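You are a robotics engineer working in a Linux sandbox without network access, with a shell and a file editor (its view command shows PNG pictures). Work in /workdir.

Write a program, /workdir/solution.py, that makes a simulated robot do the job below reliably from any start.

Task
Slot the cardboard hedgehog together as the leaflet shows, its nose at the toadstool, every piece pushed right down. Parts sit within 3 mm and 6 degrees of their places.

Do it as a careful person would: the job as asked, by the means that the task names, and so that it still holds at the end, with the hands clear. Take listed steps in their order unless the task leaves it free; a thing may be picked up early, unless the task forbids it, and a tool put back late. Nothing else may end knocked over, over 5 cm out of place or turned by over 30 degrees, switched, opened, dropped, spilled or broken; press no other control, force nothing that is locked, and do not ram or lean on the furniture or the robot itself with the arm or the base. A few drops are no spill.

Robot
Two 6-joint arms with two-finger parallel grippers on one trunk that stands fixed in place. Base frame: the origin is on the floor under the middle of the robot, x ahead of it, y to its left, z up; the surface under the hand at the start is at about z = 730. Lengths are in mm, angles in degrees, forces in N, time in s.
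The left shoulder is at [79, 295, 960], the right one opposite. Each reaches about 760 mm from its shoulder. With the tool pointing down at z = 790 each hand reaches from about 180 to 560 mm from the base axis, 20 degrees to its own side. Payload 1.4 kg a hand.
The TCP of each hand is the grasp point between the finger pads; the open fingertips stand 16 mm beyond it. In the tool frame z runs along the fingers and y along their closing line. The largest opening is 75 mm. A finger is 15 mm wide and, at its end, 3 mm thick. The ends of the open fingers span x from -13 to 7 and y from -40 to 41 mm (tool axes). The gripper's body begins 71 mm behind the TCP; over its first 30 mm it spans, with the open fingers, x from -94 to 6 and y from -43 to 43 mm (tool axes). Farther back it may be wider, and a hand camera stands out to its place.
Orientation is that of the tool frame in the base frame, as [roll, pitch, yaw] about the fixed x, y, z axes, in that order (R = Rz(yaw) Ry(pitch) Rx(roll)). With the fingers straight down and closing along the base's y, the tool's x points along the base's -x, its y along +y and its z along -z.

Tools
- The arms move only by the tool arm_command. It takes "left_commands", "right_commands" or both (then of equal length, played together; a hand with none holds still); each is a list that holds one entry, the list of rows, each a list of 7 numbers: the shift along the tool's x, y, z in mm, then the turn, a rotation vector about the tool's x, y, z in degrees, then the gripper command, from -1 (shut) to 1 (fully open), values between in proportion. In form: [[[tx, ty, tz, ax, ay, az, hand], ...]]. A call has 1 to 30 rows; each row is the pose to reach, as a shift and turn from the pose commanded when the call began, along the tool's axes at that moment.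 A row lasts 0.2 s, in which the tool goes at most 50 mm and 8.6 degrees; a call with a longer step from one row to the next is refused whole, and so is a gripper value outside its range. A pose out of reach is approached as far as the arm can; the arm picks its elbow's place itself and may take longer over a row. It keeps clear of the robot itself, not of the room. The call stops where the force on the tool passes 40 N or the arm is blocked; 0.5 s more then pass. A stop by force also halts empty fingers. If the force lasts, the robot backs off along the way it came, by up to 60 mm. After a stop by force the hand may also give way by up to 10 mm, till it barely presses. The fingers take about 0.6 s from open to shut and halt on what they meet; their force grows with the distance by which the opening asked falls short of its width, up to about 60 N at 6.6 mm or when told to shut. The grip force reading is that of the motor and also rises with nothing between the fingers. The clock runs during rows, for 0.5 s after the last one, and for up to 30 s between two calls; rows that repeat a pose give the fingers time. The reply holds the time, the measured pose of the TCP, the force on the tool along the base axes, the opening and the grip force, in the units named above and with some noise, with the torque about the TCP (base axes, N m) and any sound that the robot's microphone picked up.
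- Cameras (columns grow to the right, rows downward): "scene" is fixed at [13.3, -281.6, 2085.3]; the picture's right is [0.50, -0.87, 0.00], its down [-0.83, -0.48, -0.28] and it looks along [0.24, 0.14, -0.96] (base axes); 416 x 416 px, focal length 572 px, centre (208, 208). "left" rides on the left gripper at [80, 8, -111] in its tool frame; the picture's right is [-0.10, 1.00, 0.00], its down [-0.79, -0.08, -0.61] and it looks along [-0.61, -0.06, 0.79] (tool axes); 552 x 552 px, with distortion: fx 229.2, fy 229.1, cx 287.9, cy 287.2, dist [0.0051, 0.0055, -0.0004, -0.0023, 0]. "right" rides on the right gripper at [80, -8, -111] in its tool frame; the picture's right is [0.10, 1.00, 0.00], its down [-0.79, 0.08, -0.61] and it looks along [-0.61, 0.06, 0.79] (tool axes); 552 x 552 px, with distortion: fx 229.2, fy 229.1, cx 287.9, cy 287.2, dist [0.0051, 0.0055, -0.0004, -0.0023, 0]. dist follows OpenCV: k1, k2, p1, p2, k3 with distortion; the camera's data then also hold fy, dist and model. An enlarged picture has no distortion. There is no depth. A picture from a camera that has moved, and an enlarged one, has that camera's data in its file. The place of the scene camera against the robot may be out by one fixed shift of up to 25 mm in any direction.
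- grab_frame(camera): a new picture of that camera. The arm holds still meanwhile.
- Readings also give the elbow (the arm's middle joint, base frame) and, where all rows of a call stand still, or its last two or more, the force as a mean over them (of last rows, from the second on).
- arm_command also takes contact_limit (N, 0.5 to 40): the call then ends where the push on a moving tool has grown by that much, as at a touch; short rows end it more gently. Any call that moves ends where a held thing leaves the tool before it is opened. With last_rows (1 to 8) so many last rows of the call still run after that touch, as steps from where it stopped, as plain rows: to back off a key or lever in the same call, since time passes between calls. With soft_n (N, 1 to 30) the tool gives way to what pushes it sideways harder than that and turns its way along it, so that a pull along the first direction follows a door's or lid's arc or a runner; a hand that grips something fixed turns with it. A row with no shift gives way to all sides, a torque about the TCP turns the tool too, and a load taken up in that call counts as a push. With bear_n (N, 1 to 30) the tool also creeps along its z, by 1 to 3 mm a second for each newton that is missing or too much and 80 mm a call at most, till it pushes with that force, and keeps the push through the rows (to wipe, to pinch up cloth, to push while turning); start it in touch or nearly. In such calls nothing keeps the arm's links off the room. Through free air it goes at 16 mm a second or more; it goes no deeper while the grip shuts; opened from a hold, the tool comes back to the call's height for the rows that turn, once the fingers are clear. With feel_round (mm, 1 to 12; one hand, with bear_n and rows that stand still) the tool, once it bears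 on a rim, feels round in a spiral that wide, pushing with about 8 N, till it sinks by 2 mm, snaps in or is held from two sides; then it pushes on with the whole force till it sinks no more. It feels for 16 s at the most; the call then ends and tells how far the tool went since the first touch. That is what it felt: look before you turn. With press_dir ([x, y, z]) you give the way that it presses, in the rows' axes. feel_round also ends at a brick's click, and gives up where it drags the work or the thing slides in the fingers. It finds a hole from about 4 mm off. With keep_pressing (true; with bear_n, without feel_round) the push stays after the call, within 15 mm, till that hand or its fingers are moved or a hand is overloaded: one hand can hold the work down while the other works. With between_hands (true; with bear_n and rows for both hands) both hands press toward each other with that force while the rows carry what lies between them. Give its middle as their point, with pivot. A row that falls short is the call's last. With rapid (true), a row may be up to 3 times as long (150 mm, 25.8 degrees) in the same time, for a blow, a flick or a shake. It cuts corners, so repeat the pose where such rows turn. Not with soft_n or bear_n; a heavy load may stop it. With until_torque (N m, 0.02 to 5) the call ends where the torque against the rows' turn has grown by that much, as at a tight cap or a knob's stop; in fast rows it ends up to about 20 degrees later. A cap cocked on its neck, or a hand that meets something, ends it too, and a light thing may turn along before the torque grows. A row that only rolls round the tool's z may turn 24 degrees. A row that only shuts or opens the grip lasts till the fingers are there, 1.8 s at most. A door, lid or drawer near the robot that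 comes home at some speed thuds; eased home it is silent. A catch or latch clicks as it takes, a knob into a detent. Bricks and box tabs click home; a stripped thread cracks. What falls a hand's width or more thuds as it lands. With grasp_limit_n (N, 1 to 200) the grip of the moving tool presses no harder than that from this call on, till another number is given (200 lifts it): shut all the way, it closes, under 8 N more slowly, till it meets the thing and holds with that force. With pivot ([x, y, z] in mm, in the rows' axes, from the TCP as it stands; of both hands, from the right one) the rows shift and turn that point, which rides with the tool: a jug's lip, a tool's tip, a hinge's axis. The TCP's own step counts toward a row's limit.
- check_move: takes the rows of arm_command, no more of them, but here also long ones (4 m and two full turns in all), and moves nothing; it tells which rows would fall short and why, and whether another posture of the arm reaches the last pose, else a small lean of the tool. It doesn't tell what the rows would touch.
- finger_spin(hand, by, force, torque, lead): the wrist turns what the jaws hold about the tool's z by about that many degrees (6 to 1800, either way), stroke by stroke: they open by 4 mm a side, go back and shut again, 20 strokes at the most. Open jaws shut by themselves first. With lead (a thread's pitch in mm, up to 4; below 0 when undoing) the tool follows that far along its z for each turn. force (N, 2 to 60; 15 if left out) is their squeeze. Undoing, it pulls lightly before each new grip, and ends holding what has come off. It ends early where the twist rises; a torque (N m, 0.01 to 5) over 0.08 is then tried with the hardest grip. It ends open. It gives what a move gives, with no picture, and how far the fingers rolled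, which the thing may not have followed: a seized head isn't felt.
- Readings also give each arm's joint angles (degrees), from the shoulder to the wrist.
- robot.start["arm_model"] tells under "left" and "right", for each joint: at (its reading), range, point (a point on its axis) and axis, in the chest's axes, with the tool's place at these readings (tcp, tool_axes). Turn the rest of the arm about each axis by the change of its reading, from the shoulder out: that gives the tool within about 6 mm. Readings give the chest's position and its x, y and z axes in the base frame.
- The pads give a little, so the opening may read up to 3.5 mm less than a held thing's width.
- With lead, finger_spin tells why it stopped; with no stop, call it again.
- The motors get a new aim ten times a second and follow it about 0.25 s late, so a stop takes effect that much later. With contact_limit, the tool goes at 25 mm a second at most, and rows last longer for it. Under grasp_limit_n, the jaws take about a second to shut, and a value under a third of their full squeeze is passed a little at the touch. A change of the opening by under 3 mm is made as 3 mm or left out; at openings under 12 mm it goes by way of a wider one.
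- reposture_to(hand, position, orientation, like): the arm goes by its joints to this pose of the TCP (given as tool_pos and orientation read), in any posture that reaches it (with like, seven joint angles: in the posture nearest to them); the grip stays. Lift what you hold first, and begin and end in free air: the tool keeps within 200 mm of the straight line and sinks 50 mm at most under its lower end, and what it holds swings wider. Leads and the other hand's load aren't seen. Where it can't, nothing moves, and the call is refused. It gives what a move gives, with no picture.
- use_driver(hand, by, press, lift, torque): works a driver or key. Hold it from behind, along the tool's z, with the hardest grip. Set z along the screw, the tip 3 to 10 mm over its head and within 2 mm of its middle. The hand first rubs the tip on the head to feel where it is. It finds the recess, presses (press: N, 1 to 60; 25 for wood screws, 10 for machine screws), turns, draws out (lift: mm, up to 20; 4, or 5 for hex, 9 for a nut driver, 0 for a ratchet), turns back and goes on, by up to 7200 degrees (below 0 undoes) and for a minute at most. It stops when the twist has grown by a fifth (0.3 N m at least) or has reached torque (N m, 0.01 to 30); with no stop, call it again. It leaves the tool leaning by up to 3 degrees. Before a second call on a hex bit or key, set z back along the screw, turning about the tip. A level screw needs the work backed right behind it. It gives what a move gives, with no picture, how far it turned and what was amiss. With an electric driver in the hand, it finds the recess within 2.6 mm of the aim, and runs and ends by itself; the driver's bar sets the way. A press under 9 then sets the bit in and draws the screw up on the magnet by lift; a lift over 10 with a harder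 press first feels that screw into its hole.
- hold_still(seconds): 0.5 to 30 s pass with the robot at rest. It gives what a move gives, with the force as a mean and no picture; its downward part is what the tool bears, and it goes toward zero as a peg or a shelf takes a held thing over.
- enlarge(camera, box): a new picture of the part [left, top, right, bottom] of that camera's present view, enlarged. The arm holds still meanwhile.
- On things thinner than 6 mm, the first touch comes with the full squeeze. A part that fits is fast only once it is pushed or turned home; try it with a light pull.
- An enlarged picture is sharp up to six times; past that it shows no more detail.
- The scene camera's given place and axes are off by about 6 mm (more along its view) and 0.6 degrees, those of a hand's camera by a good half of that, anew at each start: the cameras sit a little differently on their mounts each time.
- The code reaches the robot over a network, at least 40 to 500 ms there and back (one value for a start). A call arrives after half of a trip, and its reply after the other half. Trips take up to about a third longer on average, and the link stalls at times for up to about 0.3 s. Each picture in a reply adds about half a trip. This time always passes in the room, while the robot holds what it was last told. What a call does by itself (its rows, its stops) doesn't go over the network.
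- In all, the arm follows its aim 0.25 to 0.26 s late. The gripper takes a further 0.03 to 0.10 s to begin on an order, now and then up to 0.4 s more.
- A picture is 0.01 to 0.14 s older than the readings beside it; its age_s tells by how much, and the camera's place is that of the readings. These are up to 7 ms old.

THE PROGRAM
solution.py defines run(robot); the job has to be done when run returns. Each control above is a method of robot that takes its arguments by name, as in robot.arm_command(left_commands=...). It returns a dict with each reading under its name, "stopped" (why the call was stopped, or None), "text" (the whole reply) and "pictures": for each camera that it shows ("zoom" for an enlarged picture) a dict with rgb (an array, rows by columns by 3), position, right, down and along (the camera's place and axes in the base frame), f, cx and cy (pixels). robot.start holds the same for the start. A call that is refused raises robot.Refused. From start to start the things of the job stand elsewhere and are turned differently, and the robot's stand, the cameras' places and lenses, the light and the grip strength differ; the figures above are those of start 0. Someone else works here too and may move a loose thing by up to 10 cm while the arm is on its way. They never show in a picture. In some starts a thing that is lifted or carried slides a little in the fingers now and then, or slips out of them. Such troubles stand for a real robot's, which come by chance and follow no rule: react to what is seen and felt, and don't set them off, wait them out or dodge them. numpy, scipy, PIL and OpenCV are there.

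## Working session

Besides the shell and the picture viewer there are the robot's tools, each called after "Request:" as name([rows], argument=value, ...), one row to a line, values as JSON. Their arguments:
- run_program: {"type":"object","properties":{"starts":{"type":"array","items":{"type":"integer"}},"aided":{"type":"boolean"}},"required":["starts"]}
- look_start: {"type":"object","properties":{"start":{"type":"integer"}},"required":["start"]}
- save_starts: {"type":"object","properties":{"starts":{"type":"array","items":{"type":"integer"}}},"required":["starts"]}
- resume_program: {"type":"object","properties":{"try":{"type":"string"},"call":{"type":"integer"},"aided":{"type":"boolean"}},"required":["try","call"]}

Start 0 reads:
t: 0.0
left_tool_pos: [323.6, 227.0, 1015.8]
left_orientation: [-180.0, 0.1, -179.9]
left_wrist_force: [-0.2, -0.5, 0.4]
left_moment: [0.03, 0.0, -0.01]
left_opening: 75.0
left_grasp_force: 0.1
left_joint angles: [13.4, 10.0, 0.0, 85.6, 84.3, 90.0, 13.4]
left_elbow: [123.9, 285.0, 1219.9]
right_tool_pos: [320.6, -91.4, 969.6]
right_orientation: [-179.7, -0.1, -179.8]
right_wrist_force: [0.4, 0.1, 0.2]
right_moment: [-0.05, 0.0, 0.0]
right_opening: 75.0
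right_grasp_force: 0.0
right_joint angles: [34.5, 21.8, 0.0, 80.9, 77.5, 90.2, 34.3]
right_elbow: [157.0, -232.9, 1205.0]
chest position: [-0.1, 0.1, 959.9]
chest axes: [[1.0, 0.0004, 0.0], [-0.0004, 1.0, 0.0], [0.0, 0.0, 1.0]]
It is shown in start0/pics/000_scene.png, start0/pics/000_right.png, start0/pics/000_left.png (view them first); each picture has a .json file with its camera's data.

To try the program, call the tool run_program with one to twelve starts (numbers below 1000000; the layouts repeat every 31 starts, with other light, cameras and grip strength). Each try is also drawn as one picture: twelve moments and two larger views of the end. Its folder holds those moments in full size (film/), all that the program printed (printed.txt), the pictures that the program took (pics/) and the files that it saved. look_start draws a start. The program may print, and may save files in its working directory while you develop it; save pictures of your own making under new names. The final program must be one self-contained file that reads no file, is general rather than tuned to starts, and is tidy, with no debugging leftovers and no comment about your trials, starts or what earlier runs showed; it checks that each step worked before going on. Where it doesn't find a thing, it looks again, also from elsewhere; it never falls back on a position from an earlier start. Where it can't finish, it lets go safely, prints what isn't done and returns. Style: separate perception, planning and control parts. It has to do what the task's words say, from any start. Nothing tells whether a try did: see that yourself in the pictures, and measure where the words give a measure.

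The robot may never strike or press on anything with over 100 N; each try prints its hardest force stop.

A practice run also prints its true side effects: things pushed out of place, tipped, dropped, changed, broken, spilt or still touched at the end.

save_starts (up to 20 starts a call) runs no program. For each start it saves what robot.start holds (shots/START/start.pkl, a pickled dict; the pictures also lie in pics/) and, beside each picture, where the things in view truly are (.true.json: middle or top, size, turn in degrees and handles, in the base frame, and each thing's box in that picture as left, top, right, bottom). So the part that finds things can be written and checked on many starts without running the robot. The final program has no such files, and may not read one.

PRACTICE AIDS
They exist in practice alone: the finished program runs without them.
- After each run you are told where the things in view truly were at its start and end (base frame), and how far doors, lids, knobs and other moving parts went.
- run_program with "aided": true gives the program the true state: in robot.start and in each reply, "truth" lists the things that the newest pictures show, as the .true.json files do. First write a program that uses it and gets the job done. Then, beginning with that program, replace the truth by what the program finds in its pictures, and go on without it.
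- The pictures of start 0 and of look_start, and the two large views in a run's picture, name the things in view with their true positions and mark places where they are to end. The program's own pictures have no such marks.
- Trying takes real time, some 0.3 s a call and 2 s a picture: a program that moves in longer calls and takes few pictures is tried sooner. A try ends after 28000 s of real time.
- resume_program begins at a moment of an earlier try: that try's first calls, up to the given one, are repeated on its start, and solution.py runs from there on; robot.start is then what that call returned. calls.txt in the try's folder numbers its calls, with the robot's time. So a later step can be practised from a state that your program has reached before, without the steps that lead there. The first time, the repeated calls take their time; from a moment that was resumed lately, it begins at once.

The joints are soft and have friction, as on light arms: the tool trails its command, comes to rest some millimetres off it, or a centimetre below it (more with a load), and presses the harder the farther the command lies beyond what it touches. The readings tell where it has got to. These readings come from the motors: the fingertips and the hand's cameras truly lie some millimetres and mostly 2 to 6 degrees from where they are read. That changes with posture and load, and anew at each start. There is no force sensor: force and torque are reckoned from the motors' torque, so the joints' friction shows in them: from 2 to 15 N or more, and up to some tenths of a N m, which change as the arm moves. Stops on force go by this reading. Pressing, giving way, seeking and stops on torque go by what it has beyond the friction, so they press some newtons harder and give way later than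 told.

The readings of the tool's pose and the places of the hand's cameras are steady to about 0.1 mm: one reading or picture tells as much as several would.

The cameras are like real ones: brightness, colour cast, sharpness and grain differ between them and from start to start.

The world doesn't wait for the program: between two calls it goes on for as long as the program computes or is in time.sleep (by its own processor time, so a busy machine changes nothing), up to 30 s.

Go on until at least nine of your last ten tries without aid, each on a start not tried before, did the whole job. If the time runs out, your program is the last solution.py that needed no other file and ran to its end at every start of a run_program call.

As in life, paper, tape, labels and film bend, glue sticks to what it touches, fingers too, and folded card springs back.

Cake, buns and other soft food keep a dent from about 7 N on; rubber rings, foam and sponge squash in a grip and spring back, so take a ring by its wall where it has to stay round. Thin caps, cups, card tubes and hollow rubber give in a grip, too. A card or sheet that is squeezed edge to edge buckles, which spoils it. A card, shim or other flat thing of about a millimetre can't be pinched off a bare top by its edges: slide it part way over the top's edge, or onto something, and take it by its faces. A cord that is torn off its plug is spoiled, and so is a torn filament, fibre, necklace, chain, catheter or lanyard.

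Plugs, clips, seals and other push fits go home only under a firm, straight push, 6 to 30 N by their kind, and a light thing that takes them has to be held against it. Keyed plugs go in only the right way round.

```bash
cd /workdir; ls -laR . | head -50; cat start0/pics/*.json; nproc; free -g; python3 --version
```

```text
.:
total 16
drwxr-xr-x  4 agent agent 4096 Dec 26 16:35 .
drwxr-xr-x 22 root  root  4096 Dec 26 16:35 ..
drwxr-xr-x  2 agent agent 4096 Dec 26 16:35 pics
drwxr-xr-x  3 agent agent 4096 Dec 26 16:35 start0

./pics:
total 8
drwxr-xr-x 2 agent agent 4096 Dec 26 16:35 .
drwxr-xr-x 4 agent agent 4096 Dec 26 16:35 ..

./start0:
total 12
drwxr-xr-x 3 agent agent 4096 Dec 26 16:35 .
drwxr-xr-x 4 agent agent 4096 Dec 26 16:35 ..
drwxr-xr-x 2 agent agent 4096 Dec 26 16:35 pics

./start0/pics:
total 1100
drwxr-xr-x 2 agent agent   4096 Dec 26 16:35 .
drwxr-xr-x 3 agent agent   4096 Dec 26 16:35 ..
-rw-r--r-- 1 agent agent    275 Jan  1  1970 000_left.json
-rw-r--r-- 1 agent agent 345657 Jan  1  1970 000_left.png
-rw-r--r-- 1 agent agent    275 Jan  1  1970 000_right.json
-rw-r--r-- 1 agent agent 433286 Jan  1  1970 000_right.png
-rw-r--r-- 1 agent agent    196 Jan  1  1970 000_scene.json
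-rw-r--r-- 1 agent agent 319660 Jan  1  1970 000_scene.png
{"position": [243.0, 233.3, 1126.1], "right": [0.0954, 0.9955, -0.0014], "down": [0.7866, -0.0745, 0.6129], "along": [0.61, -0.0596, -0.7901], "f": 229.2, "cx": 287.9, "cy": 287.2, "fy": 229.1, "dist": [0.0051, 0.0055, -0.0004, -0.0023, 0], "model": "radial", "age_s": 0.033}{"position": [240.4, -99.4, 1080.4], "right": [-0.1024, 0.9947, -0.0055], "down": [0.7884, 0.0846, 0.6093], "along": [0.6066, 0.058, -0.7929], "f": 229.2, "cx": 287.9, "cy": 287.2, "fy": 229.1, "dist": [0.0051, 0.0055, -0.0004, -0.0023, 0], "model": "radial", "age_s": 0.033}{"position": [13.3, -281.6, 2085.3], "right": [0.4998, -0.8661, 0.0], "down": [-0.8316, -0.4799, -0.2795], "along": [0.2421, 0.1397, -0.9601], "f": 571.5, "cx": 208.0, "cy": 208.0, "age_s": 0.077}2
               total        used        free      shared  buff/cache   available
Mem:               3           0           3           0           0           3
Swap:              0           0           0
Python 3.13.15
```

View /workdir/start0/pics/000_scene.png

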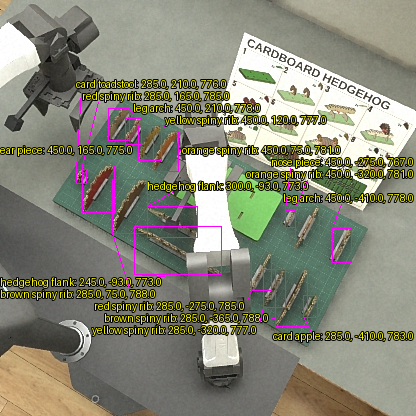

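View /workdir/start0/pics/000_right.png

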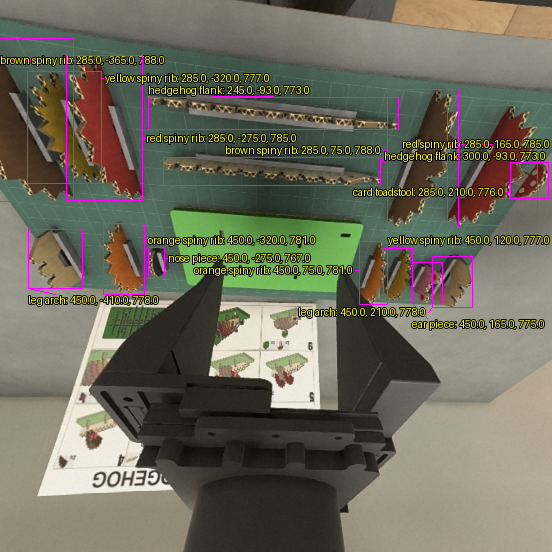

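View /workdir/start0/pics/000_left.png

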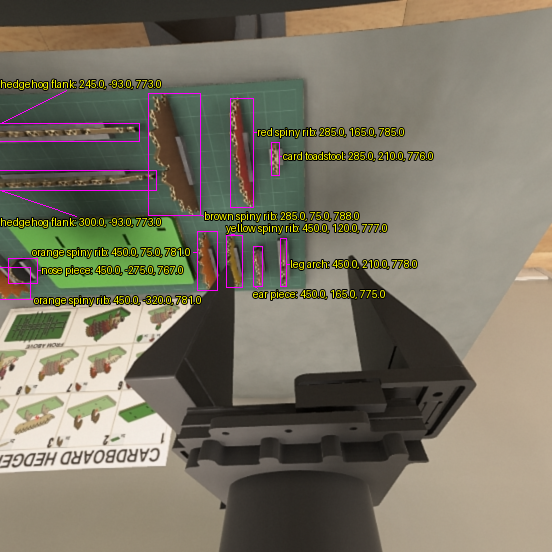

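Request:
save_starts(starts=[0,1,2,3,4,5,6,7,8,9,10,11,12,13,14,15])

```text
shots/0: start.pkl, pics/000_scene.true.json, pics/000_right.true.json, pics/000_left.true.json
shots/1: start.pkl, pics/000_scene.true.json, pics/000_right.true.json, pics/000_left.true.json
shots/2: start.pkl, pics/000_scene.true.json, pics/000_right.true.json, pics/000_left.true.json
shots/3: start.pkl, pics/000_scene.true.json, pics/000_right.true.json, pics/000_left.true.json
shots/4: start.pkl, pics/000_scene.true.json, pics/000_right.true.json, pics/000_left.true.json
shots/5: start.pkl, pics/000_scene.true.json, pics/000_right.true.json, pics/000_left.true.json
shots/6: start.pkl, pics/000_scene.true.json, pics/000_right.true.json, pics/000_left.true.json
shots/7: start.pkl, pics/000_scene.true.json, pics/000_right.true.json, pics/000_left.true.json
shots/8: start.pkl, pics/000_scene.true.json, pics/000_right.true.json, pics/000_left.true.json
shots/9: start.pkl, pics/000_scene.true.json, pics/000_right.true.json, pics/000_left.true.json
shots/10: start.pkl, pics/000_scene.true.json, pics/000_right.true.json, pics/000_left.true.json
shots/11: start.pkl, pics/000_scene.true.json, pics/000_right.true.json, pics/000_left.true.json
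shots/12: start.pkl, pics/000_scene.true.json, pics/000_right.true.json, pics/000_left.true.json
shots/13: start.pkl, pics/000_scene.true.json, pics/000_right.true.json, pics/000_left.true.json
shots/14: start.pkl, pics/000_scene.true.json, pics/000_right.true.json, pics/000_left.true.json
shots/15: start.pkl, pics/000_scene.true.json, pics/000_right.true.json, pics/000_left.true.json
```

```bash
cd /workdir; ls shots shots/0 shots/0/pics; cat shots/0/pics/000_scene.true.json | head -c 6000; python3 -c "
import pickle
d=pickle.load(open('shots/0/start.pkl','rb'))
for k,v in d.items():
    if k!='pictures': print(k, v)
for k,v in d['pictures'].items(): print(k, {a:(b if a!='rgb' else b.shape) for a,b in v.items()})
"; pip list 2>/dev/null
```

```text
shots:
0
1
10
11
12
13
14
15
2
3
4
5
6
7
8
9

shots/0:
pics
start.pkl

shots/0/pics:
000_left.json
000_left.png
000_left.true.json
000_right.json
000_right.png
000_right.true.json
000_scene.json
000_scene.png
000_scene.true.json
{"time_s": 0.0, "things": [{"name": "leg arch", "centre": [450.0, 210.0, 778.0], "size": [5.0, 88.0, 57.0], "yaw": -90.0, "tilt": 0, "foot_top_z": [750.0, 807.0], "box": [108, 108, 129, 140]}, {"name": "leg arch", "centre": [450.0, -410.0, 778.0], "size": [5.0, 88.0, 57.0], "yaw": -90.0, "tilt": 0, "foot_top_z": [750.0, 807.0], "box": [332, 228, 351, 262]}, {"name": "hedgehog flank", "centre": [300.0, -93.0, 773.0], "size": [254.0, 5.0, 46.0], "yaw": -90.0, "tilt": 0, "foot_top_z": [750.0, 796.0], "box": [147, 206, 197, 237]}, {"name": "hedgehog flank", "centre": [245.0, -93.0, 773.0], "size": [254.0, 5.0, 46.0], "yaw": -90.0, "tilt": 0, "foot_top_z": [750.0, 796.0], "box": [134, 226, 221, 274]}, {"name": "yellow spiny rib", "centre": [450.0, 120.0, 777.0], "size": [5.0, 100.0, 53.0], "yaw": -90.0,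 "tilt": 0, "foot_top_z": [750.0, 803.0], "box": [138, 125, 161, 160]}, {"name": "orange spiny rib", "centre": [450.0, 75.0, 781.0], "size": [5.0, 116.0, 61.0], "yaw": -90.0, "tilt": 0, "foot_top_z": [750.0, 811.0], "box": [153, 131, 178, 171]}, {"name": "red spiny rib", "centre": [285.0, 165.0, 785.0], "size": [5.0, 132.0, 69.0], "yaw": -90.0, "tilt": 0, "foot_top_z": [750.0, 819.0], "box": [82, 165, 114, 212]}, {"name": "brown spiny rib", "centre": [285.0, 75.0, 788.0], "size": [5.0, 148.0, 77.0], "yaw": -90.0, "tilt": 0, "foot_top_z": [750.0, 827.0], "box": [112, 179, 147, 233]}, {"name": "brown spiny rib", "centre": [285.0, -365.0, 788.0], "size": [5.0, 148.0, 77.0], "yaw": -90.0, "tilt": 0, "foot_top_z": [750.0, 827.0], "box": [275, 269, 307, 326]}, {"name": "red spiny rib", "centre": [285.0, -275.0, 785.0], "size": [5.0, 132.0, 69.0], "yaw": -90.0, "tilt": 0, "foot_top_z": [750.0, 819.0], "box": [251, 253, 271, 290]}, {"name": "orange spiny rib", "centre": [450.0, -320.0, 781.0], "size": [5.0, 116.0, 61.0], "yaw": -90.0, "tilt": 0, "foot_top_z": [750.0, 811.0], "box": [295, 207, 319, 249]}, {"name": "yellow spiny rib", "centre": [285.0, -320.0, 777.0], "size": [5.0, 100.0, 53.0], "yaw": -90.0, "tilt": 0, "foot_top_z": [750.0, 803.0], "box": [263, 269, 285, 307]}, {"name": "ear piece", "centre": [450.0, 165.0, 775.0], "size": [5.0, 61.0, 51.0], "yaw": -90.0, "tilt": 0, "foot_top_z": [750.0, 801.0], "box": [125, 118, 141, 144]}, {"name": "nose piece", "centre": [450.0, -275.0, 767.0], "size": [5.0, 44.0, 35.0], "yaw": -90.0, "tilt": 0, "foot_top_z": [750.0, 785.0], "box": [285, 210, 295, 227]}, {"name": "card apple", "centre": [285.0, -410.0, 783.0], "size": [56.0, 5.0, 66.0], "yaw": 0.0, "tilt": 0, "foot_top_z": [750.0, 816.0], "box": [303, 295, 317, 317]}, {"name":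 "card toadstool", "centre": [285.0, 210.0, 776.0], "size": [38.0, 5.0, 52.0], "yaw": 0.0, "tilt": 0, "foot_top_z": [750.0, 802.0], "box": [76, 169, 86, 183]}]}stopped None
text t: 0.0
left_tool_pos: [323.6, 227.0, 1015.8]
left_orientation: [-180.0, 0.1, -179.9]
left_wrist_force: [-0.2, -0.5, 0.4]
left_moment: [0.03, 0.0, -0.01]
left_opening: 75.0
left_grasp_force: 0.1
left_joint angles: [13.4, 10.0, 0.0, 85.6, 84.3, 90.0, 13.4]
left_elbow: [123.9, 285.0, 1219.9]
right_tool_pos: [320.6, -91.4, 969.6]
right_orientation: [-179.7, -0.1, -179.8]
right_wrist_force: [0.4, 0.1, 0.2]
right_moment: [-0.05, 0.0, 0.0]
right_opening: 75.0
right_grasp_force: 0.0
right_joint angles: [34.5, 21.8, 0.0, 80.9, 77.5, 90.2, 34.3]
right_elbow: [157.0, -232.9, 1205.0]
chest position: [-0.1, 0.1, 959.9]
chest axes: [[1.0, 0.0004, 0.0], [-0.0004, 1.0, 0.0], [0.0, 0.0, 1.0]]
t 0.0
left_tool_pos [323.6, 227.0, 1015.8]
left_orientation [-180.0, 0.1, -179.9]
left_wrist_force [-0.2, -0.5, 0.4]
left_moment [0.03, 0.0, -0.01]
left_opening 75.0
left_grasp_force 0.1
left_joint angles [13.4, 10.0, 0.0, 85.6, 84.3, 90.0, 13.4]
left_elbow [123.9, 285.0, 1219.9]
right_tool_pos [320.6, -91.4, 969.6]
right_orientation [-179.7, -0.1, -179.8]
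right_wrist_force [0.4, 0.1, 0.2]
right_moment [-0.05, 0.0, 0.0]
right_opening 75.0
right_grasp_force 0.0
right_joint angles [34.5, 21.8, 0.0, 80.9, 77.5, 90.2, 34.3]
right_elbow [157.0, -232.9, 1205.0]
chest position [-0.1, 0.1, 959.9]
chest axes [[1.0, 0.0004, 0.0], [-0.0004, 1.0, 0.0], [0.0, 0.0, 1.0]]
arm_model {'left': {'at': [13.38, 10.01, 0.0, 85.55, 84.32, 90.03, 13.43], 'range': [[-148.0, 173.0], [-88.0, 118.0], [0.0, 0.0], [2.0, 175.0], [-88.0, 88.0], [2.0, 178.0], [-118.0, 118.0]], 'point': [[60.0, 300.0, -40.9], [79.5, 295.3, 0.0], [79.5, 295.3, 0.0], [124.1, 284.7, 260.0], [367.0, 227.0, 296.0], [405.6, 217.8, 222.0], [367.2, 226.9, 186.7]], 'axis': [[0.0, 0.0, -1.0], [0.2314, 0.9729, 0.0], [0.0, 0.0, 0.0], [0.2314, 0.9729, 0.0], [0.2314, 0.9729, 0.0], [0.9729, -0.2314, 0.002], [-0.0021, 0.0, 1.0]], 'slides': [False, False, False, False, False, False, False], 'tcp': [323.5, 226.9, 55.6], 'tool_axes': [[-1.0, -0.0009, -0.0021], [-0.0009, 1.0, 0.0], [0.0021, 0.0, -1.0]]}, 'right': {'at': [34.5, 21.76, 0.0, 80.93, 77.53, 90.16, 34.28], 'range': [[-148.0, 173.0], [-88.0, 118.0], [0.0, 0.0], [2.0, 175.0], [-88.0, 88.0], [2.0, 178.0], [-118.0, 118.0]], 'point': [[60.0, -300.0, -40.9], [76.5, -288.7, 0.0], [76.5, -288.7, 0.0], [157.1, -233.2, 245.2], [365.0, -90.4, 249.9], [397.3, -68.2, 175.7], [364.7, -90.7, 140.6]], 'axis': [[0.0, 0.0, 1.0], [-0.5664, 0.8241, 0.0], [0.0, 0.0, 0.0], [-0.5664, 0.8241, 0.0], [-0.5664, 0.8241, 0.0], [-0.8241, -0.5664, 0.0039], [-0.0017, -0.0045, -1.0]], 'slides': [False, False, False, False, False, False, False], 'tcp': [320.5, -91.5, 9.6], 'tool_axes': [[-1.0, -0.0038, 0.0017], [-0.0039, 1.0, -0.0045], [-0.0017, -0.0045, -1.0]]}}
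scene {'position': array([  13.3, -281.6, 2085.3]), 'right': array([ 0.4998, -0.8661,  0.    ]), 'down': array([-0.8316, -0.4799, -0.2795]), 'along': array([ 0.2421,  0.1397, -0.9601]), 'f': 571.5, 'cx': 208.0, 'cy': 208.0, 'age_s': 0.077, 'rgb': (416, 416, 3)}
right {'position': array([ 240.4,  -99.4, 1080.4]), 'right': array([-0.1024,  0.9947, -0.0055]), 'down': array([0.7884, 0.0846, 0.6093]), 'along': array([ 0.6066,  0.058 , -0.7929]), 'f': 229.2, 'cx': 287.9, 'cy': 287.2, 'fy': 229.1, 'dist': array([ 0.0051,  0.0055, -0.0004, -0.0023,  0.    ]), 'model': 'radial', 'age_s': 0.033, 'rgb': (552, 552, 3)}
left {'position': array([ 243. ,  233.3, 1126.1]), 'right': array([ 0.0954,  0.9955, -0.0014]), 'down': array([ 0.7866, -0.0745,  0.6129]), 'along': array([ 0.61  , -0.0596, -0.7901]), 'f': 229.2, 'cx': 287.9, 'cy': 287.2, 'fy': 229.1, 'dist': array([ 0.0051,  0.0055, -0.0004, -0.0023,  0.    ]), 'model': 'radial', 'age_s': 0.033, 'rgb': (552, 552, 3)}
```

```bash
cd /workdir; python3 -c "
import numpy, scipy, PIL, cv2; print(numpy.__version__, scipy.__version__, PIL.__version__, cv2.__version__)
from PIL import Image
W=Image.new('RGB',(416*4,416*4))
for i in range(16):
    W.paste(Image.open(f'shots/{i}/pics/000_scene.png'),((i%4)*416,(i//4)*416))
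W.save('pics/all_scene.png')
"; python3 -c "import matplotlib" ; which gcc g++ cc
python3 - <<'E'
import json
for i in range(16):
    t=json.load(open(f'/workdir/shots/{i}/pics/000_scene.true.json'))['things']
    print(i, '; '.join(f"{x['name'].split()[0][:3]}{x['name'].split()[-1][:2]} {x['centre'][0]:.0f},{x['centre'][1]:.0f},{x['foot_top_z'][0]:.0f},{x['yaw']:.0f}" for x in t))
E
```

```text
2.3.5 1.16.1 12.3.0 4.12.0
0 legar 450,210,750,-90; legar 450,-410,750,-90; hedfl 300,-93,750,-90; hedfl 245,-93,750,-90; yelri 450,120,750,-90; orari 450,75,750,-90; redri 285,165,750,-90; brori 285,75,750,-90; brori 285,-365,750,-90; redri 285,-275,750,-90; orari 450,-320,750,-90; yelri 285,-320,750,-90; earpi 450,165,750,-90; nospi 450,-275,750,-90; carap 285,-410,750,0; carto 285,210,750,0
1 legar 500,260,750,-90; legar 500,-360,750,-90; hedfl 350,-43,750,-90; hedfl 295,-43,750,-90; yelri 500,170,750,-90; orari 500,125,750,-90; redri 335,215,750,-90; brori 335,125,750,-90; brori 335,-315,750,-90; redri 335,-225,750,-90; orari 500,-270,750,-90; yelri 335,-270,750,-90; earpi 500,215,750,-90; nospi 500,-225,750,-90; carap 335,-360,750,0; carto 335,260,750,0
2 legar 550,210,750,-90; legar 550,-410,750,-90; hedfl 400,-93,750,-90; hedfl 345,-93,750,-90; yelri 550,120,750,-90; orari 550,75,750,-90; redri 385,165,750,-90; brori 385,75,750,-90; brori 385,-365,750,-90; redri 385,-275,750,-90; orari 550,-320,750,-90; yelri 385,-320,750,-90; earpi 550,165,750,-90; nospi 550,-275,750,-90; carap 385,-410,750,0; carto 385,210,750,0
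3 legar 550,310,750,-90; legar 550,-310,750,-90; hedfl 400,7,750,-90; hedfl 345,7,750,-90; yelri 550,220,750,-90; orari 550,175,750,-90; redri 385,265,750,-90; brori 385,175,750,-90; brori 385,-265,750,-90; redri 385,-175,750,-90; orari 550,-220,750,-90; yelri 385,-220,750,-90; earpi 550,265,750,-90; nospi 550,-175,750,-90; carap 385,-310,750,0; carto 385,310,750,0
4 legar 450,260,750,-90; legar 450,-360,750,-90; hedfl 300,-43,750,-90; hedfl 245,-43,750,-90; yelri 450,170,750,-90; orari 450,125,750,-90; redri 285,215,750,-90; brori 285,125,750,-90; brori 285,-315,750,-90; redri 285,-225,750,-90; orari 450,-270,750,-90; yelri 285,-270,750,-90; earpi 450,215,750,-90; nospi 450,-225,750,-90; carap 285,-360,750,0; carto 285,260,750,0
5 legar 500,260,750,-90; legar 500,-360,750,-90; hedfl 350,-43,750,-90; hedfl 295,-43,750,-90; yelri 500,170,750,-90; orari 500,125,750,-90; redri 335,215,750,-90; brori 335,125,750,-90; brori 335,-315,750,-90; redri 335,-225,750,-90; orari 500,-270,750,-90; yelri 335,-270,750,-90; earpi 500,215,750,-90; nospi 500,-225,750,-90; carap 335,-360,750,0; carto 335,260,750,0
6 legar 450,260,750,-90; legar 450,-360,750,-90; hedfl 300,-43,750,-90; hedfl 245,-43,750,-90; yelri 450,170,750,-90; orari 450,125,750,-90; redri 285,215,750,-90; brori 285,125,750,-90; brori 285,-315,750,-90; redri 285,-225,750,-90; orari 450,-270,750,-90; yelri 285,-270,750,-90; earpi 450,215,750,-90; nospi 450,-225,750,-90; carap 285,-360,750,0; carto 285,260,750,0
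7 legar 500,310,750,-90; legar 500,-310,750,-90; hedfl 350,7,750,-90; hedfl 295,7,750,-90; yelri 500,220,750,-90; orari 500,175,750,-90; redri 335,265,750,-90; brori 335,175,750,-90; brori 335,-265,750,-90; redri 335,-175,750,-90; orari 500,-220,750,-90; yelri 335,-220,750,-90; earpi 500,265,750,-90; nospi 500,-175,750,-90; carap 335,-310,750,0; carto 335,310,750,0
8 legar 500,310,750,-90; legar 500,-310,750,-90; hedfl 350,7,750,-90; hedfl 295,7,750,-90; yelri 500,220,750,-90; orari 500,175,750,-90; redri 335,265,750,-90; brori 335,175,750,-90; brori 335,-265,750,-90; redri 335,-175,750,-90; orari 500,-220,750,-90; yelri 335,-220,750,-90; earpi 500,265,750,-90; nospi 500,-175,750,-90; carap 335,-310,750,0; carto 335,310,750,0
9 legar 500,260,750,-90; legar 500,-360,750,-90; hedfl 350,-43,750,-90; hedfl 295,-43,750,-90; yelri 500,170,750,-90; orari 500,125,750,-90; redri 335,215,750,-90; brori 335,125,750,-90; brori 335,-315,750,-90; redri 335,-225,750,-90; orari 500,-270,750,-90; yelri 335,-270,750,-90; earpi 500,215,750,-90; nospi 500,-225,750,-90; carap 335,-360,750,0; carto 335,260,750,0
10 legar 500,310,750,-90; legar 500,-310,750,-90; hedfl 350,7,750,-90; hedfl 295,7,750,-90; yelri 500,220,750,-90; orari 500,175,750,-90; redri 335,265,750,-90; brori 335,175,750,-90; brori 335,-265,750,-90; redri 335,-175,750,-90; orari 500,-220,750,-90; yelri 335,-220,750,-90; earpi 500,265,750,-90; nospi 500,-175,750,-90; carap 335,-310,750,0; carto 335,310,750,0
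11 legar 500,160,750,-90; legar 500,-460,750,-90; hedfl 350,-143,750,-90; hedfl 295,-143,750,-90; yelri 500,70,750,-90; orari 500,25,750,-90; redri 335,115,750,-90; brori 335,25,750,-90; brori 335,-415,750,-90; redri 335,-325,750,-90; orari 500,-370,750,-90; yelri 335,-370,750,-90; earpi 500,115,750,-90; nospi 500,-325,750,-90; carap 335,-460,750,0; carto 335,160,750,0
12 legar 500,360,750,-90; legar 500,-260,750,-90; hedfl 350,57,750,-90; hedfl 295,57,750,-90; yelri 500,270,750,-90; orari 500,225,750,-90; redri 335,315,750,-90; brori 335,225,750,-90; brori 335,-215,750,-90; redri 335,-125,750,-90; orari 500,-170,750,-90; yelri 335,-170,750,-90; earpi 500,315,750,-90; nospi 500,-125,750,-90; carap 335,-260,750,0; carto 335,360,750,0
13 legar 550,260,750,-90; legar 550,-360,750,-90; hedfl 400,-43,750,-90; hedfl 345,-43,750,-90; yelri 550,170,750,-90; orari 550,125,750,-90; redri 385,215,750,-90; brori 385,125,750,-90; brori 385,-315,750,-90; redri 385,-225,750,-90; orari 550,-270,750,-90; yelri 385,-270,750,-90; earpi 550,215,750,-90; nospi 550,-225,750,-90; carap 385,-360,750,0; carto 385,260,750,0
14 legar 550,210,750,-90; legar 550,-410,750,-90; hedfl 400,-93,750,-90; hedfl 345,-93,750,-90; yelri 550,120,750,-90; orari 550,75,750,-90; redri 385,165,750,-90; brori 385,75,750,-90; brori 385,-365,750,-90; redri 385,-275,750,-90; orari 550,-320,750,-90; yelri 385,-320,750,-90; earpi 550,165,750,-90; nospi 550,-275,750,-90; carap 385,-410,750,0; carto 385,210,750,0
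15 legar 450,210,750,-90; legar 450,-410,750,-90; hedfl 300,-93,750,-90; hedfl 245,-93,750,-90; yelri 450,120,750,-90; orari 450,75,750,-90; redri 285,165,750,-90; brori 285,75,750,-90; brori 285,-365,750,-90; redri 285,-275,750,-90; orari 450,-320,750,-90; yelri 285,-320,750,-90; earpi 450,165,750,-90; nospi 450,-275,750,-90; carap 285,-410,750,0; carto 285,210,750,0Traceback (most recent call last):
  File "<string>", line 1, in <module>
    import matplotlib
ModuleNotFoundError: No module named 'matplotlib'
which: no gcc in (/usr/local/sbin:/usr/local/bin:/usr/sbin:/usr/bin:/sbin:/bin)
which: no g++ in (/usr/local/sbin:/usr/local/bin:/usr/sbin:/usr/bin:/sbin:/bin)
which: no cc in (/usr/local/sbin:/usr/local/bin:/usr/sbin:/usr/bin:/sbin:/bin)
```

View /workdir/pics/all_scene.png

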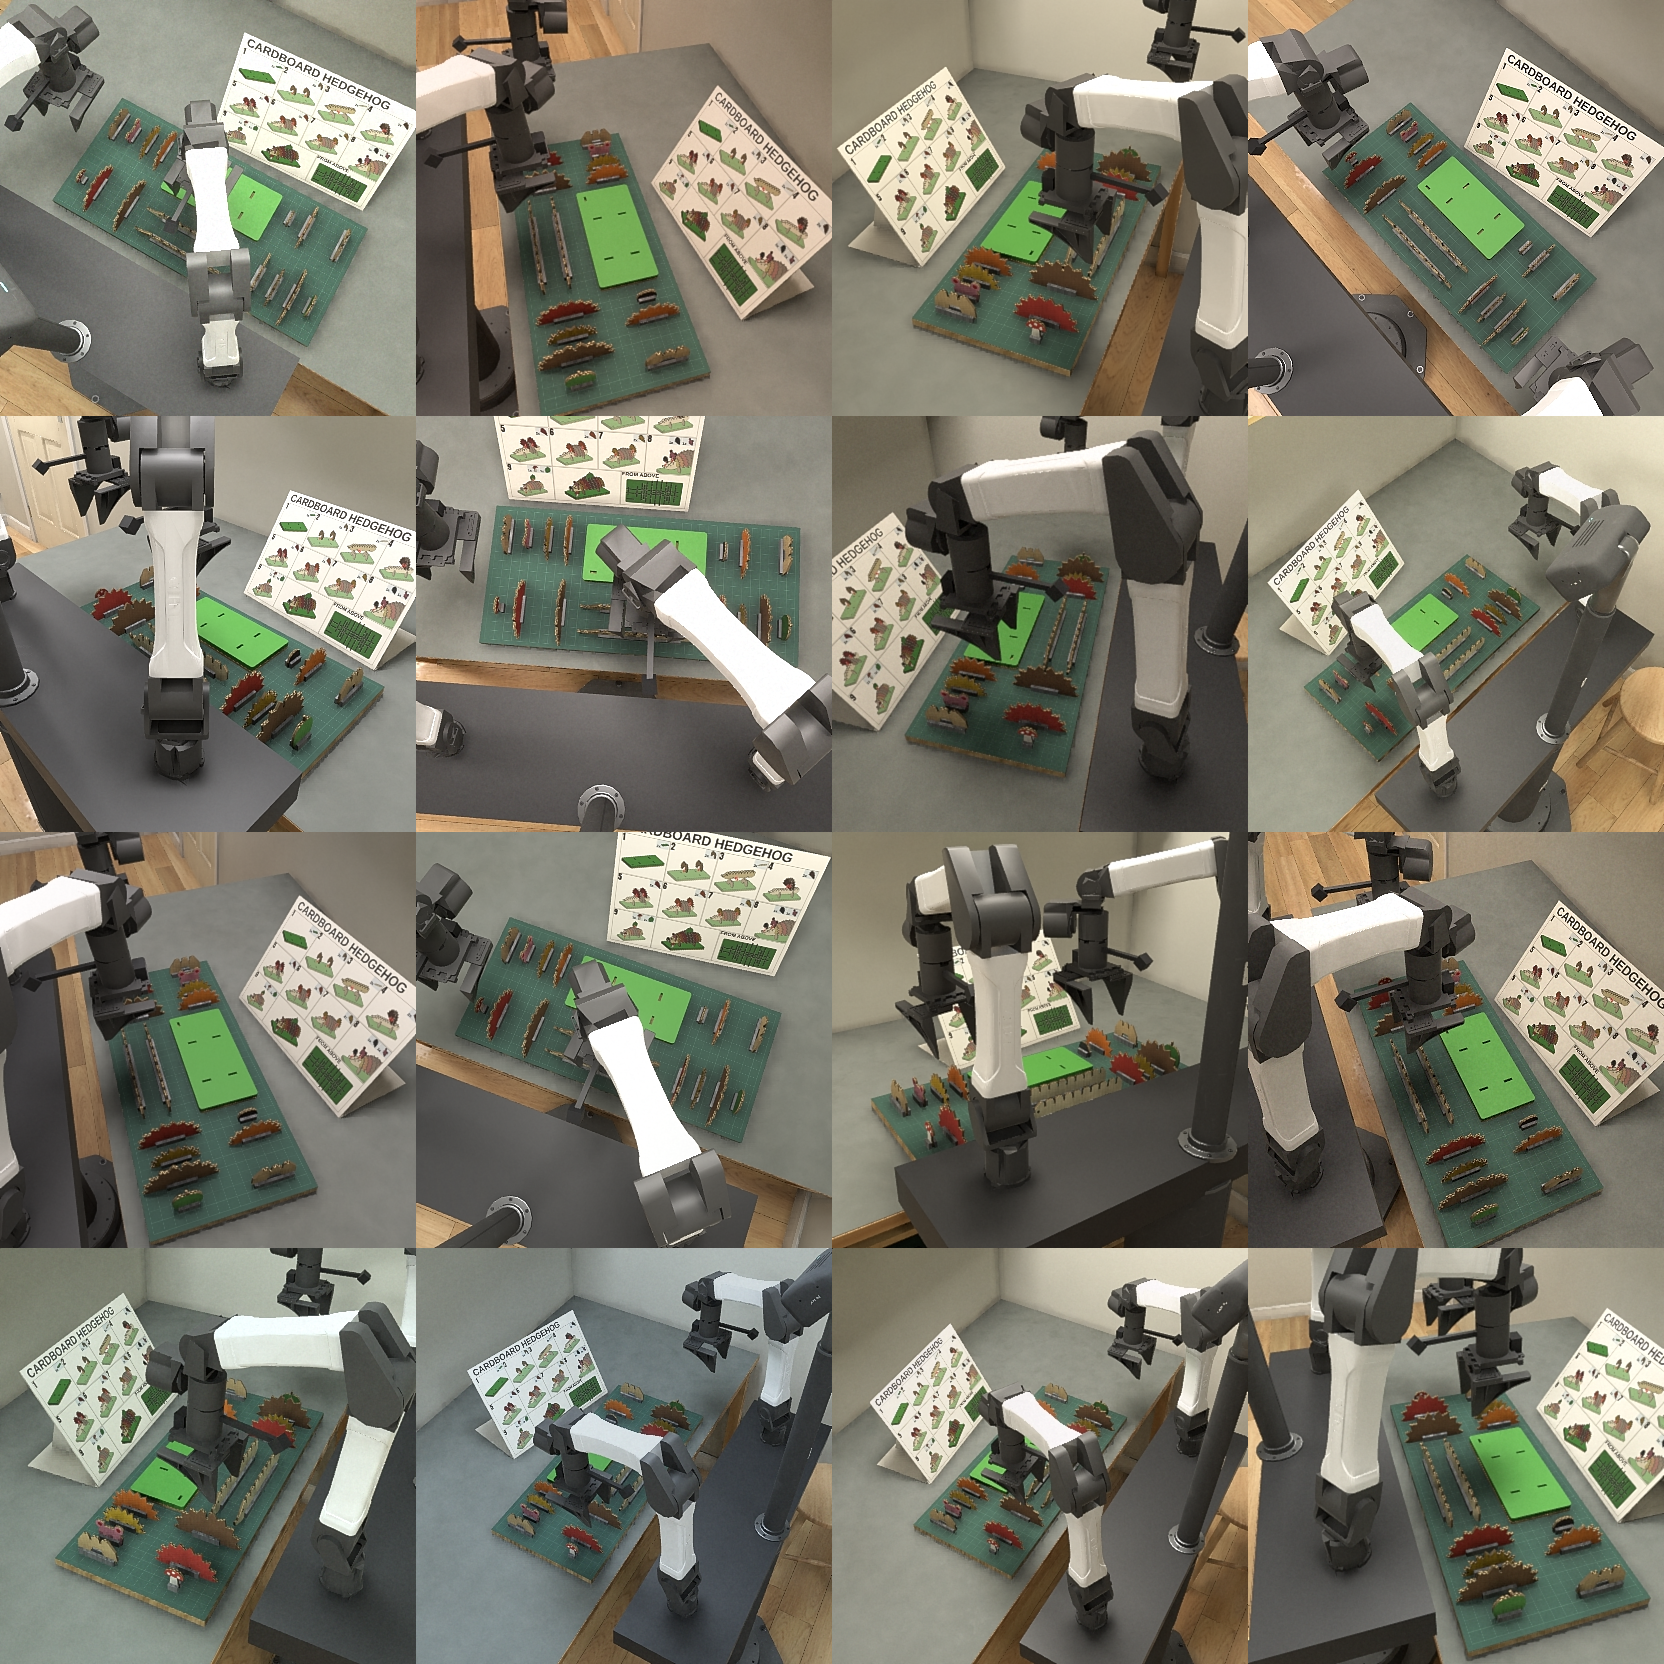

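```bash
cd /workdir; cat > solution.py <<'E'
import numpy as np, time
def run(robot):
    print([a for a in dir(robot) if not a.startswith('__')])
    for box in ([228,28,416,216],[228,40,308,120],[290,60,370,140],[340,80,416,156],[215,100,295,180],[270,120,350,200],[305,135,385,215]):
        r=robot.enlarge(camera='scene',box=box)
        p=r['pictures']['zoom']
        print(r['text'])
        print({k:(v if k!='rgb' else v.shape) for k,v in p.items()})
    r=robot.enlarge(camera='right',box=[130,60,400,330])
    p=r['pictures']['zoom']
    print({k:(v if k!='rgb' else v.shape) for k,v in p.items()})
    print(r.keys())
E
```

```text
(no output)
```

Request:
run_program(starts=[0])

```text
start 0: the program ran to its end; ended at 5 s after 8 calls; force stops 0; side effects: none; picture: runs/002_start0/film.png
truly, at the start (base frame, mm): leg arch middle [450.0, 210.0, 778.0], turned -90.0 degrees; leg arch middle [450.0, -410.0, 778.0], turned -90.0 degrees; hedgehog flank middle [300.0, -93.0, 773.0], turned -90.0 degrees; hedgehog flank middle [245.0, -93.0, 773.0], turned -90.0 degrees; yellow spiny rib middle [450.0, 120.0, 777.0], turned -90.0 degrees; orange spiny rib middle [450.0, 75.0, 781.0], turned -90.0 degrees; red spiny rib middle [285.0, 165.0, 785.0], turned -90.0 degrees; brown spiny rib middle [285.0, 75.0, 788.0], turned -90.0 degrees; brown spiny rib middle [285.0, -365.0, 788.0], turned -90.0 degrees; red spiny rib middle [285.0, -275.0, 785.0], turned -90.0 degrees; orange spiny rib middle [450.0, -320.0, 781.0], turned -90.0 degrees; yellow spiny rib middle [285.0, -320.0, 777.0], turned -90.0 degrees; ear piece middle [450.0, 165.0, 775.0], turned -90.0 degrees; nose piece middle [450.0, -275.0, 767.0], turned -90.0 degrees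; card apple middle [285.0, -410.0, 783.0], turned 0.0 degrees; card toadstool middle [285.0, 210.0, 776.0], turned 0.0 degrees
truly, at the end (base frame, mm): leg arch middle [450.0, 210.0, 778.0], turned -90.0 degrees; leg arch middle [450.0, -410.0, 778.0], turned -90.0 degrees; hedgehog flank middle [300.0, -93.0, 773.0], turned -90.0 degrees; hedgehog flank middle [245.0, -93.0, 773.0], turned -90.0 degrees; yellow spiny rib middle [450.0, 120.0, 777.0], turned -90.0 degrees; orange spiny rib middle [450.0, 75.0, 781.0], turned -90.0 degrees; red spiny rib middle [285.0, 165.0, 785.0], turned -90.0 degrees; brown spiny rib middle [285.0, 75.0, 788.0], turned -90.0 degrees; brown spiny rib middle [285.0, -365.0, 788.0], turned -90.0 degrees; red spiny rib middle [285.0, -275.0, 785.0], turned -90.0 degrees; orange spiny rib middle [450.0, -320.0, 781.0], turned -90.0 degrees; yellow spiny rib middle [285.0, -320.0, 777.0], turned -90.0 degrees; ear piece middle [450.0, 165.0, 775.0], turned -90.0 degrees; nose piece middle [450.0, -275.0, 767.0], turned -90.0 degrees; card apple middle [285.0, -410.0, 783.0], turned 0.0 degrees; card toadstool middle [285.0, 210.0, 776.0], turned 0.0 degrees
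', '_answer', '_n', 'start']
2.21 times; it has an f, cx and cy of its own
{'position': array([  13.3, -281.6, 2085.3]), 'right': array([ 0.4998, -0.8661,  0.    ]), 'down': array([-0.8316, -0.4799, -0.2795]), 'along': array([ 0.2421,  0.1397, -0.9601]), 'f': 1264.5, 'cx': -44.3, 'cy': 398.3, 'age_s': 0.053, 'rgb': (416, 416, 3)}
5.20 times; it has an f, cx and cy of its own
{'position': array([  13.3, -281.6, 2085.3]), 'right': array([ 0.4998, -0.8661,  0.    ]), 'down': array([-0.8316, -0.4799, -0.2795]), 'along': array([ 0.2421,  0.1397, -0.9601]), 'f': 2971.7, 'cx': -104.0, 'cy': 873.6, 'age_s': 0.091, 'rgb': (416, 416, 3)}
5.20 times; it has an f, cx and cy of its own
{'position': array([  13.3, -281.6, 2085.3]), 'right': array([ 0.4998, -0.8661,  0.    ]), 'down': array([-0.8316, -0.4799, -0.2795]), 'along': array([ 0.2421,  0.1397, -0.9601]), 'f': 2971.7, 'cx': -426.4, 'cy': 769.6, 'age_s': 0.052, 'rgb': (416, 416, 3)}
5.47 times; it has an f, cx and cy of its own
{'position': array([  13.3, -281.6, 2085.3]), 'right': array([ 0.4998, -0.8661,  0.    ]), 'down': array([-0.8316, -0.4799, -0.2795]), 'along': array([ 0.2421,  0.1397, -0.9601]), 'f': 3128.1, 'cx': -722.5, 'cy': 700.6, 'age_s': 0.053, 'rgb': (416, 416, 3)}
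5.20 times; it has an f, cx and cy of its own
{'position': array([  13.3, -281.6, 2085.3]), 'right': array([ 0.4998, -0.8661,  0.    ]), 'down': array([-0.8316, -0.4799, -0.2795]), 'along': array([ 0.2421,  0.1397, -0.9601]), 'f': 2971.7, 'cx': -36.4, 'cy': 561.6, 'age_s': 0.081, 'rgb': (416, 416, 3)}
5.20 times; it has an f, cx and cy of its own
{'position': array([  13.3, -281.6, 2085.3]), 'right': array([ 0.4998, -0.8661,  0.    ]), 'down': array([-0.8316, -0.4799, -0.2795]), 'along': array([ 0.2421,  0.1397, -0.9601]), 'f': 2971.7, 'cx': -322.4, 'cy': 457.6, 'age_s': 0.082, 'rgb': (416, 416, 3)}
5.20 times; it has an f, cx and cy of its own
{'position': array([  13.3, -281.6, 2085.3]), 'right': array([ 0.4998, -0.8661,  0.    ]), 'down': array([-0.8316, -0.4799, -0.2795]), 'along': array([ 0.2421,  0.1397, -0.9601]), 'f': 2971.7, 'cx': -504.4, 'cy': 379.6, 'age_s': 0.083, 'rgb': (416, 416, 3)}
{'position': array([ 240.3,  -99.4, 1080.4]), 'right': array([-0.1023,  0.9947, -0.0055]), 'down': array([0.7884, 0.0845, 0.6094]), 'along': array([ 0.6067,  0.0579, -0.7928]), 'f': 470.6, 'cx': 321.3, 'cy': 462.5, 'age_s': 0.043, 'rgb': (552, 552, 3)}
dict_keys(['stopped', 'text', '2.05 times; it has an f, cx and cy of its own', 'pictures'])
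```

Request:
save_starts(starts=[16,17,18,19,20,21,22,23,24,25,26,27,28,29,30])

```text
shots/16: start.pkl, pics/000_scene.true.json, pics/000_right.true.json, pics/000_left.true.json
shots/17: start.pkl, pics/000_scene.true.json, pics/000_right.true.json, pics/000_left.true.json
shots/18: start.pkl, pics/000_scene.true.json, pics/000_right.true.json, pics/000_left.true.json
shots/19: start.pkl, pics/000_scene.true.json, pics/000_right.true.json, pics/000_left.true.json
shots/20: start.pkl, pics/000_scene.true.json, pics/000_right.true.json, pics/000_left.true.json
shots/21: start.pkl, pics/000_scene.true.json, pics/000_right.true.json, pics/000_left.true.json
shots/22: start.pkl, pics/000_scene.true.json, pics/000_right.true.json, pics/000_left.true.json
shots/23: start.pkl, pics/000_scene.true.json, pics/000_right.true.json, pics/000_left.true.json
shots/24: start.pkl, pics/000_scene.true.json, pics/000_right.true.json, pics/000_left.true.json
shots/25: start.pkl, pics/000_scene.true.json, pics/000_right.true.json, pics/000_left.true.json
shots/26: start.pkl, pics/000_scene.true.json, pics/000_right.true.json, pics/000_left.true.json
shots/27: start.pkl, pics/000_scene.true.json, pics/000_right.true.json, pics/000_left.true.json
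shots/28: start.pkl, pics/000_scene.true.json, pics/000_right.true.json, pics/000_left.true.json
shots/29: start.pkl, pics/000_scene.true.json, pics/000_right.true.json, pics/000_left.true.json
shots/30: start.pkl, pics/000_scene.true.json, pics/000_right.true.json, pics/000_left.true.json
```

```bash
cd /workdir; ls runs/002_start0 runs/002_start0/*/; head -c 700 runs/002_start0/printed.txt; python3 - <<'E'
import json,pickle
ref=None
for i in range(31):
    t=json.load(open(f'/workdir/shots/{i}/pics/000_scene.true.json'))['things']
    o=t[0]['centre']
    rel=[(x['name'],x['centre'][0]-o[0],x['centre'][1]-o[1],x['centre'][2],x['yaw']) for x in t]
    if ref is None: ref=rel
    d=pickle.load(open(f'shots/{i}/start.pkl','rb'))
    print(i,len(t),o,rel==ref, d['left_tool_pos'],d['right_tool_pos'],d['chest position'],d['pictures']['right']['f'],d['pictures']['right']['rgb'].shape[0],d['pictures']['left']['f'],d['pictures']['scene']['rgb'].shape[0], d['pictures']['right'].get('model'))
from PIL import Image
import glob
f=sorted(glob.glob('runs/002_start0/pics/*zoom.png'))
print(f)
W=Image.new('RGB',(416*4,416*2))
for i,a in enumerate(f[:8]):
    W.paste(Image.open(a).resize((416,416)),((i%4)*416,(i//4)*416))
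W.save('pics/leaf.png')
E
```

```text
runs/002_start0:
calls.txt
film
film.png
pics
printed.txt
solution.py

runs/002_start0/film/:
00_0s.png
01_0s.png
02_0s.png
03_0s.png
04_0s.png
05_0s.png
06_5s.png
07_5s.png
08_5s.png
09_5s.png
10_5s.png
11_5s.png

runs/002_start0/pics/:
000_left.json
000_left.png
000_right.json
000_right.png
000_scene.json
000_scene.png
001_zoom.json
001_zoom.png
002_zoom.json
002_zoom.png
003_zoom.json
003_zoom.png
004_zoom.json
004_zoom.png
005_zoom.json
005_zoom.png
006_zoom.json
006_zoom.png
007_zoom.json
007_zoom.png
008_zoom.json
008_zoom.png
['Refused', '_answer', '_n', 'start']
2.21 times; it has an f, cx and cy of its own
{'position': array([  13.3, -281.6, 2085.3]), 'right': array([ 0.4998, -0.8661,  0.    ]), 'down': array([-0.8316, -0.4799, -0.2795]), 'along': array([ 0.2421,  0.1397, -0.9601]), 'f': 1264.5, 'cx': -44.3, 'cy': 398.3, 'age_s': 0.053, 'rgb': (416, 416, 3)}
5.20 times; it has an f, cx and cy of its own
{'position': array([  13.3, -281.6, 2085.3]), 'right': array([ 0.4998, -0.8661,  0.    ]), 'down': array([-0.8316, -0.4799, -0.2795]), 'along': array([ 0.2421,  0.1397, -0.9601]), 'f': 2971.7, 'cx': -104.0, 'cy': 873.6, 'age_s': 0.091, 'rgb': (416, 416, 3)}
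5.20 times; it has an f, cx and cy of its own
{'positio0 16 [450.0, 210.0, 778.0] True [323.6, 227.0, 1015.8] [320.6, -91.4, 969.6] [-0.1, 0.1, 959.9] 229.2 552 229.2 416 radial
1 16 [500.0, 260.0, 778.0] True [308.4, 246.9, 969.6] [267.5, -55.2, 969.4] [0.1, -0.0, 959.9] 229.2 552 229.2 416 radial
2 16 [550.0, 210.0, 778.0] True [297.3, 153.4, 970.6] [274.2, -443.9, 995.3] [-0.1, -0.2, 960.0] 229.2 552 229.2 416 radial
3 16 [550.0, 310.0, 778.0] True [316.4, 235.4, 1008.6] [298.7, -395.3, 965.7] [-0.0, -0.0, 960.3] 229.2 552 229.2 416 radial
4 16 [450.0, 260.0, 778.0] True [293.5, 262.2, 998.2] [269.8, -43.6, 969.5] [0.1, 0.1, 960.0] 229.2 552 229.2 416 radial
5 16 [500.0, 260.0, 778.0] True [346.3, 296.3, 969.9] [267.5, -55.2, 969.7] [0.1, -0.0, 960.0] 229.2 552 229.2 416 radial
6 16 [450.0, 260.0, 778.0] True [334.5, 210.1, 969.8] [294.7, -407.3, 966.9] [-0.1, 0.0, 960.0] 229.2 552 229.2 416 radial
7 16 [500.0, 310.0, 778.0] True [311.2, 242.4, 1001.1] [302.4, -387.1, 965.4] [0.0, 0.2, 960.0] 229.2 552 229.2 416 radial
8 16 [500.0, 310.0, 778.0] True [294.4, 259.3, 971.4] [271.1, -24.3, 969.7] [-0.1, 0.1, 959.8] 229.2 552 229.2 416 radial
9 16 [500.0, 260.0, 778.0] True [310.7, 242.2, 969.8] [264.3, -68.0, 970.1] [-0.1, -0.1, 960.0] 229.2 552 229.2 416 radial
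10 16 [500.0, 310.0, 778.0] True [286.5, 269.3, 970.0] [269.9, -43.0, 969.5] [-0.1, 0.1, 959.8] 229.2 552 229.2 416 radial
11 16 [500.0, 160.0, 778.0] True [313.8, 116.1, 970.0] [296.2, -154.7, 969.9] [-0.2, 0.1, 960.0] 229.2 552 229.2 416 radial
12 16 [500.0, 360.0, 778.0] True [276.4, 281.5, 969.4] [313.3, -360.1, 968.5] [0.1, -0.0, 960.0] 229.2 552 229.2 416 radial
13 16 [550.0, 260.0, 778.0] True [305.0, 253.5, 990.4] [288.4, -419.9, 967.5] [0.0, -0.1, 960.1] 229.2 552 229.2 416 radial
14 16 [550.0, 210.0, 778.0] True [294.5, 157.4, 1009.6] [273.2, -443.2, 967.1] [0.1, -0.0, 959.9] 229.2 552 229.2 416 radial
15 16 [450.0, 210.0, 778.0] True [329.6, 215.9, 970.0] [316.1, -103.3, 969.8] [-0.1, -0.1, 960.0] 229.2 552 229.2 416 radial
16 16 [500.0, 160.0, 778.0] True [308.9, 125.8, 970.2] [348.3, -186.6, 969.7] [-0.2, -0.1, 960.0] 229.2 552 229.2 416 radial
17 16 [550.0, 260.0, 778.0] True [307.2, 248.9, 1029.5] [286.4, -419.7, 967.0] [-0.2, 0.0, 960.0] 229.2 552 229.2 416 radial
18 16 [550.0, 210.0, 778.0] True [306.4, 131.1, 970.3] [274.6, -444.3, 1013.5] [-0.0, 0.1, 960.0] 229.2 552 229.2 416 radial
19 16 [550.0, 310.0, 778.0] True [280.1, 275.2, 1025.6] [301.6, -396.2, 965.3] [-0.1, -0.1, 959.9] 229.2 552 229.2 416 radial
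20 16 [500.0, 210.0, 778.0] True [327.9, 224.3, 969.3] [275.4, -441.1, 967.3] [0.0, 0.0, 960.0] 229.2 552 229.2 416 radial
21 16 [500.0, 310.0, 778.0] True [285.4, 273.5, 1018.4] [304.5, -387.8, 966.5] [-0.0, 0.0, 959.9] 229.2 552 229.2 416 radial
22 16 [450.0, 260.0, 778.0] True [277.9, 185.8, 1012.0] [264.7, -66.1, 969.9] [0.0, 0.1, 959.9] 229.2 552 229.2 416 radial
23 16 [500.0, 260.0, 778.0] True [302.1, 254.8, 1033.4] [291.5, -414.3, 966.9] [-0.1, 0.1, 959.9] 229.2 552 229.2 416 radial
24 16 [550.0, 310.0, 778.0] True [315.6, 238.8, 1028.8] [300.1, -396.0, 969.1] [0.0, -0.0, 959.9] 229.2 552 229.2 416 radial
25 16 [500.0, 260.0, 778.0] True [316.8, 236.4, 1025.8] [265.9, -67.2, 1012.9] [-0.0, -0.0, 960.0] 229.2 552 229.2 416 radial
26 16 [500.0, 260.0, 778.0] True [349.9, 253.0, 969.6] [269.4, -41.5, 1002.5] [-0.1, 0.2, 960.1] 229.2 552 229.2 416 radial
27 16 [500.0, 260.0, 778.0] True [309.7, 243.2, 969.3] [267.6, -53.7, 990.1] [0.0, 0.0, 959.8] 229.2 552 229.2 416 radial
28 16 [450.0, 260.0, 778.0] True [317.0, 236.6, 969.6] [271.4, -34.9, 992.7] [-0.0, 0.1, 960.0] 229.2 552 229.2 416 radial
29 16 [500.0, 260.0, 778.0] True [294.7, 261.8, 970.1] [269.5, -44.9, 969.3] [0.0, 0.2, 960.0] 229.2 552 229.2 416 radial
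30 16 [450.0, 360.0, 778.0] True [312.4, 413.8, 1010.3] [272.6, 3.2, 969.2] [-0.0, -0.0, 960.1] 229.2 552 229.2 416 radial
['runs/002_start0/pics/001_zoom.png', 'runs/002_start0/pics/002_zoom.png', 'runs/002_start0/pics/003_zoom.png', 'runs/002_start0/pics/004_zoom.png', 'runs/002_start0/pics/005_zoom.png', 'runs/002_start0/pics/006_zoom.png', 'runs/002_start0/pics/007_zoom.png', 'runs/002_start0/pics/008_zoom.png']
```

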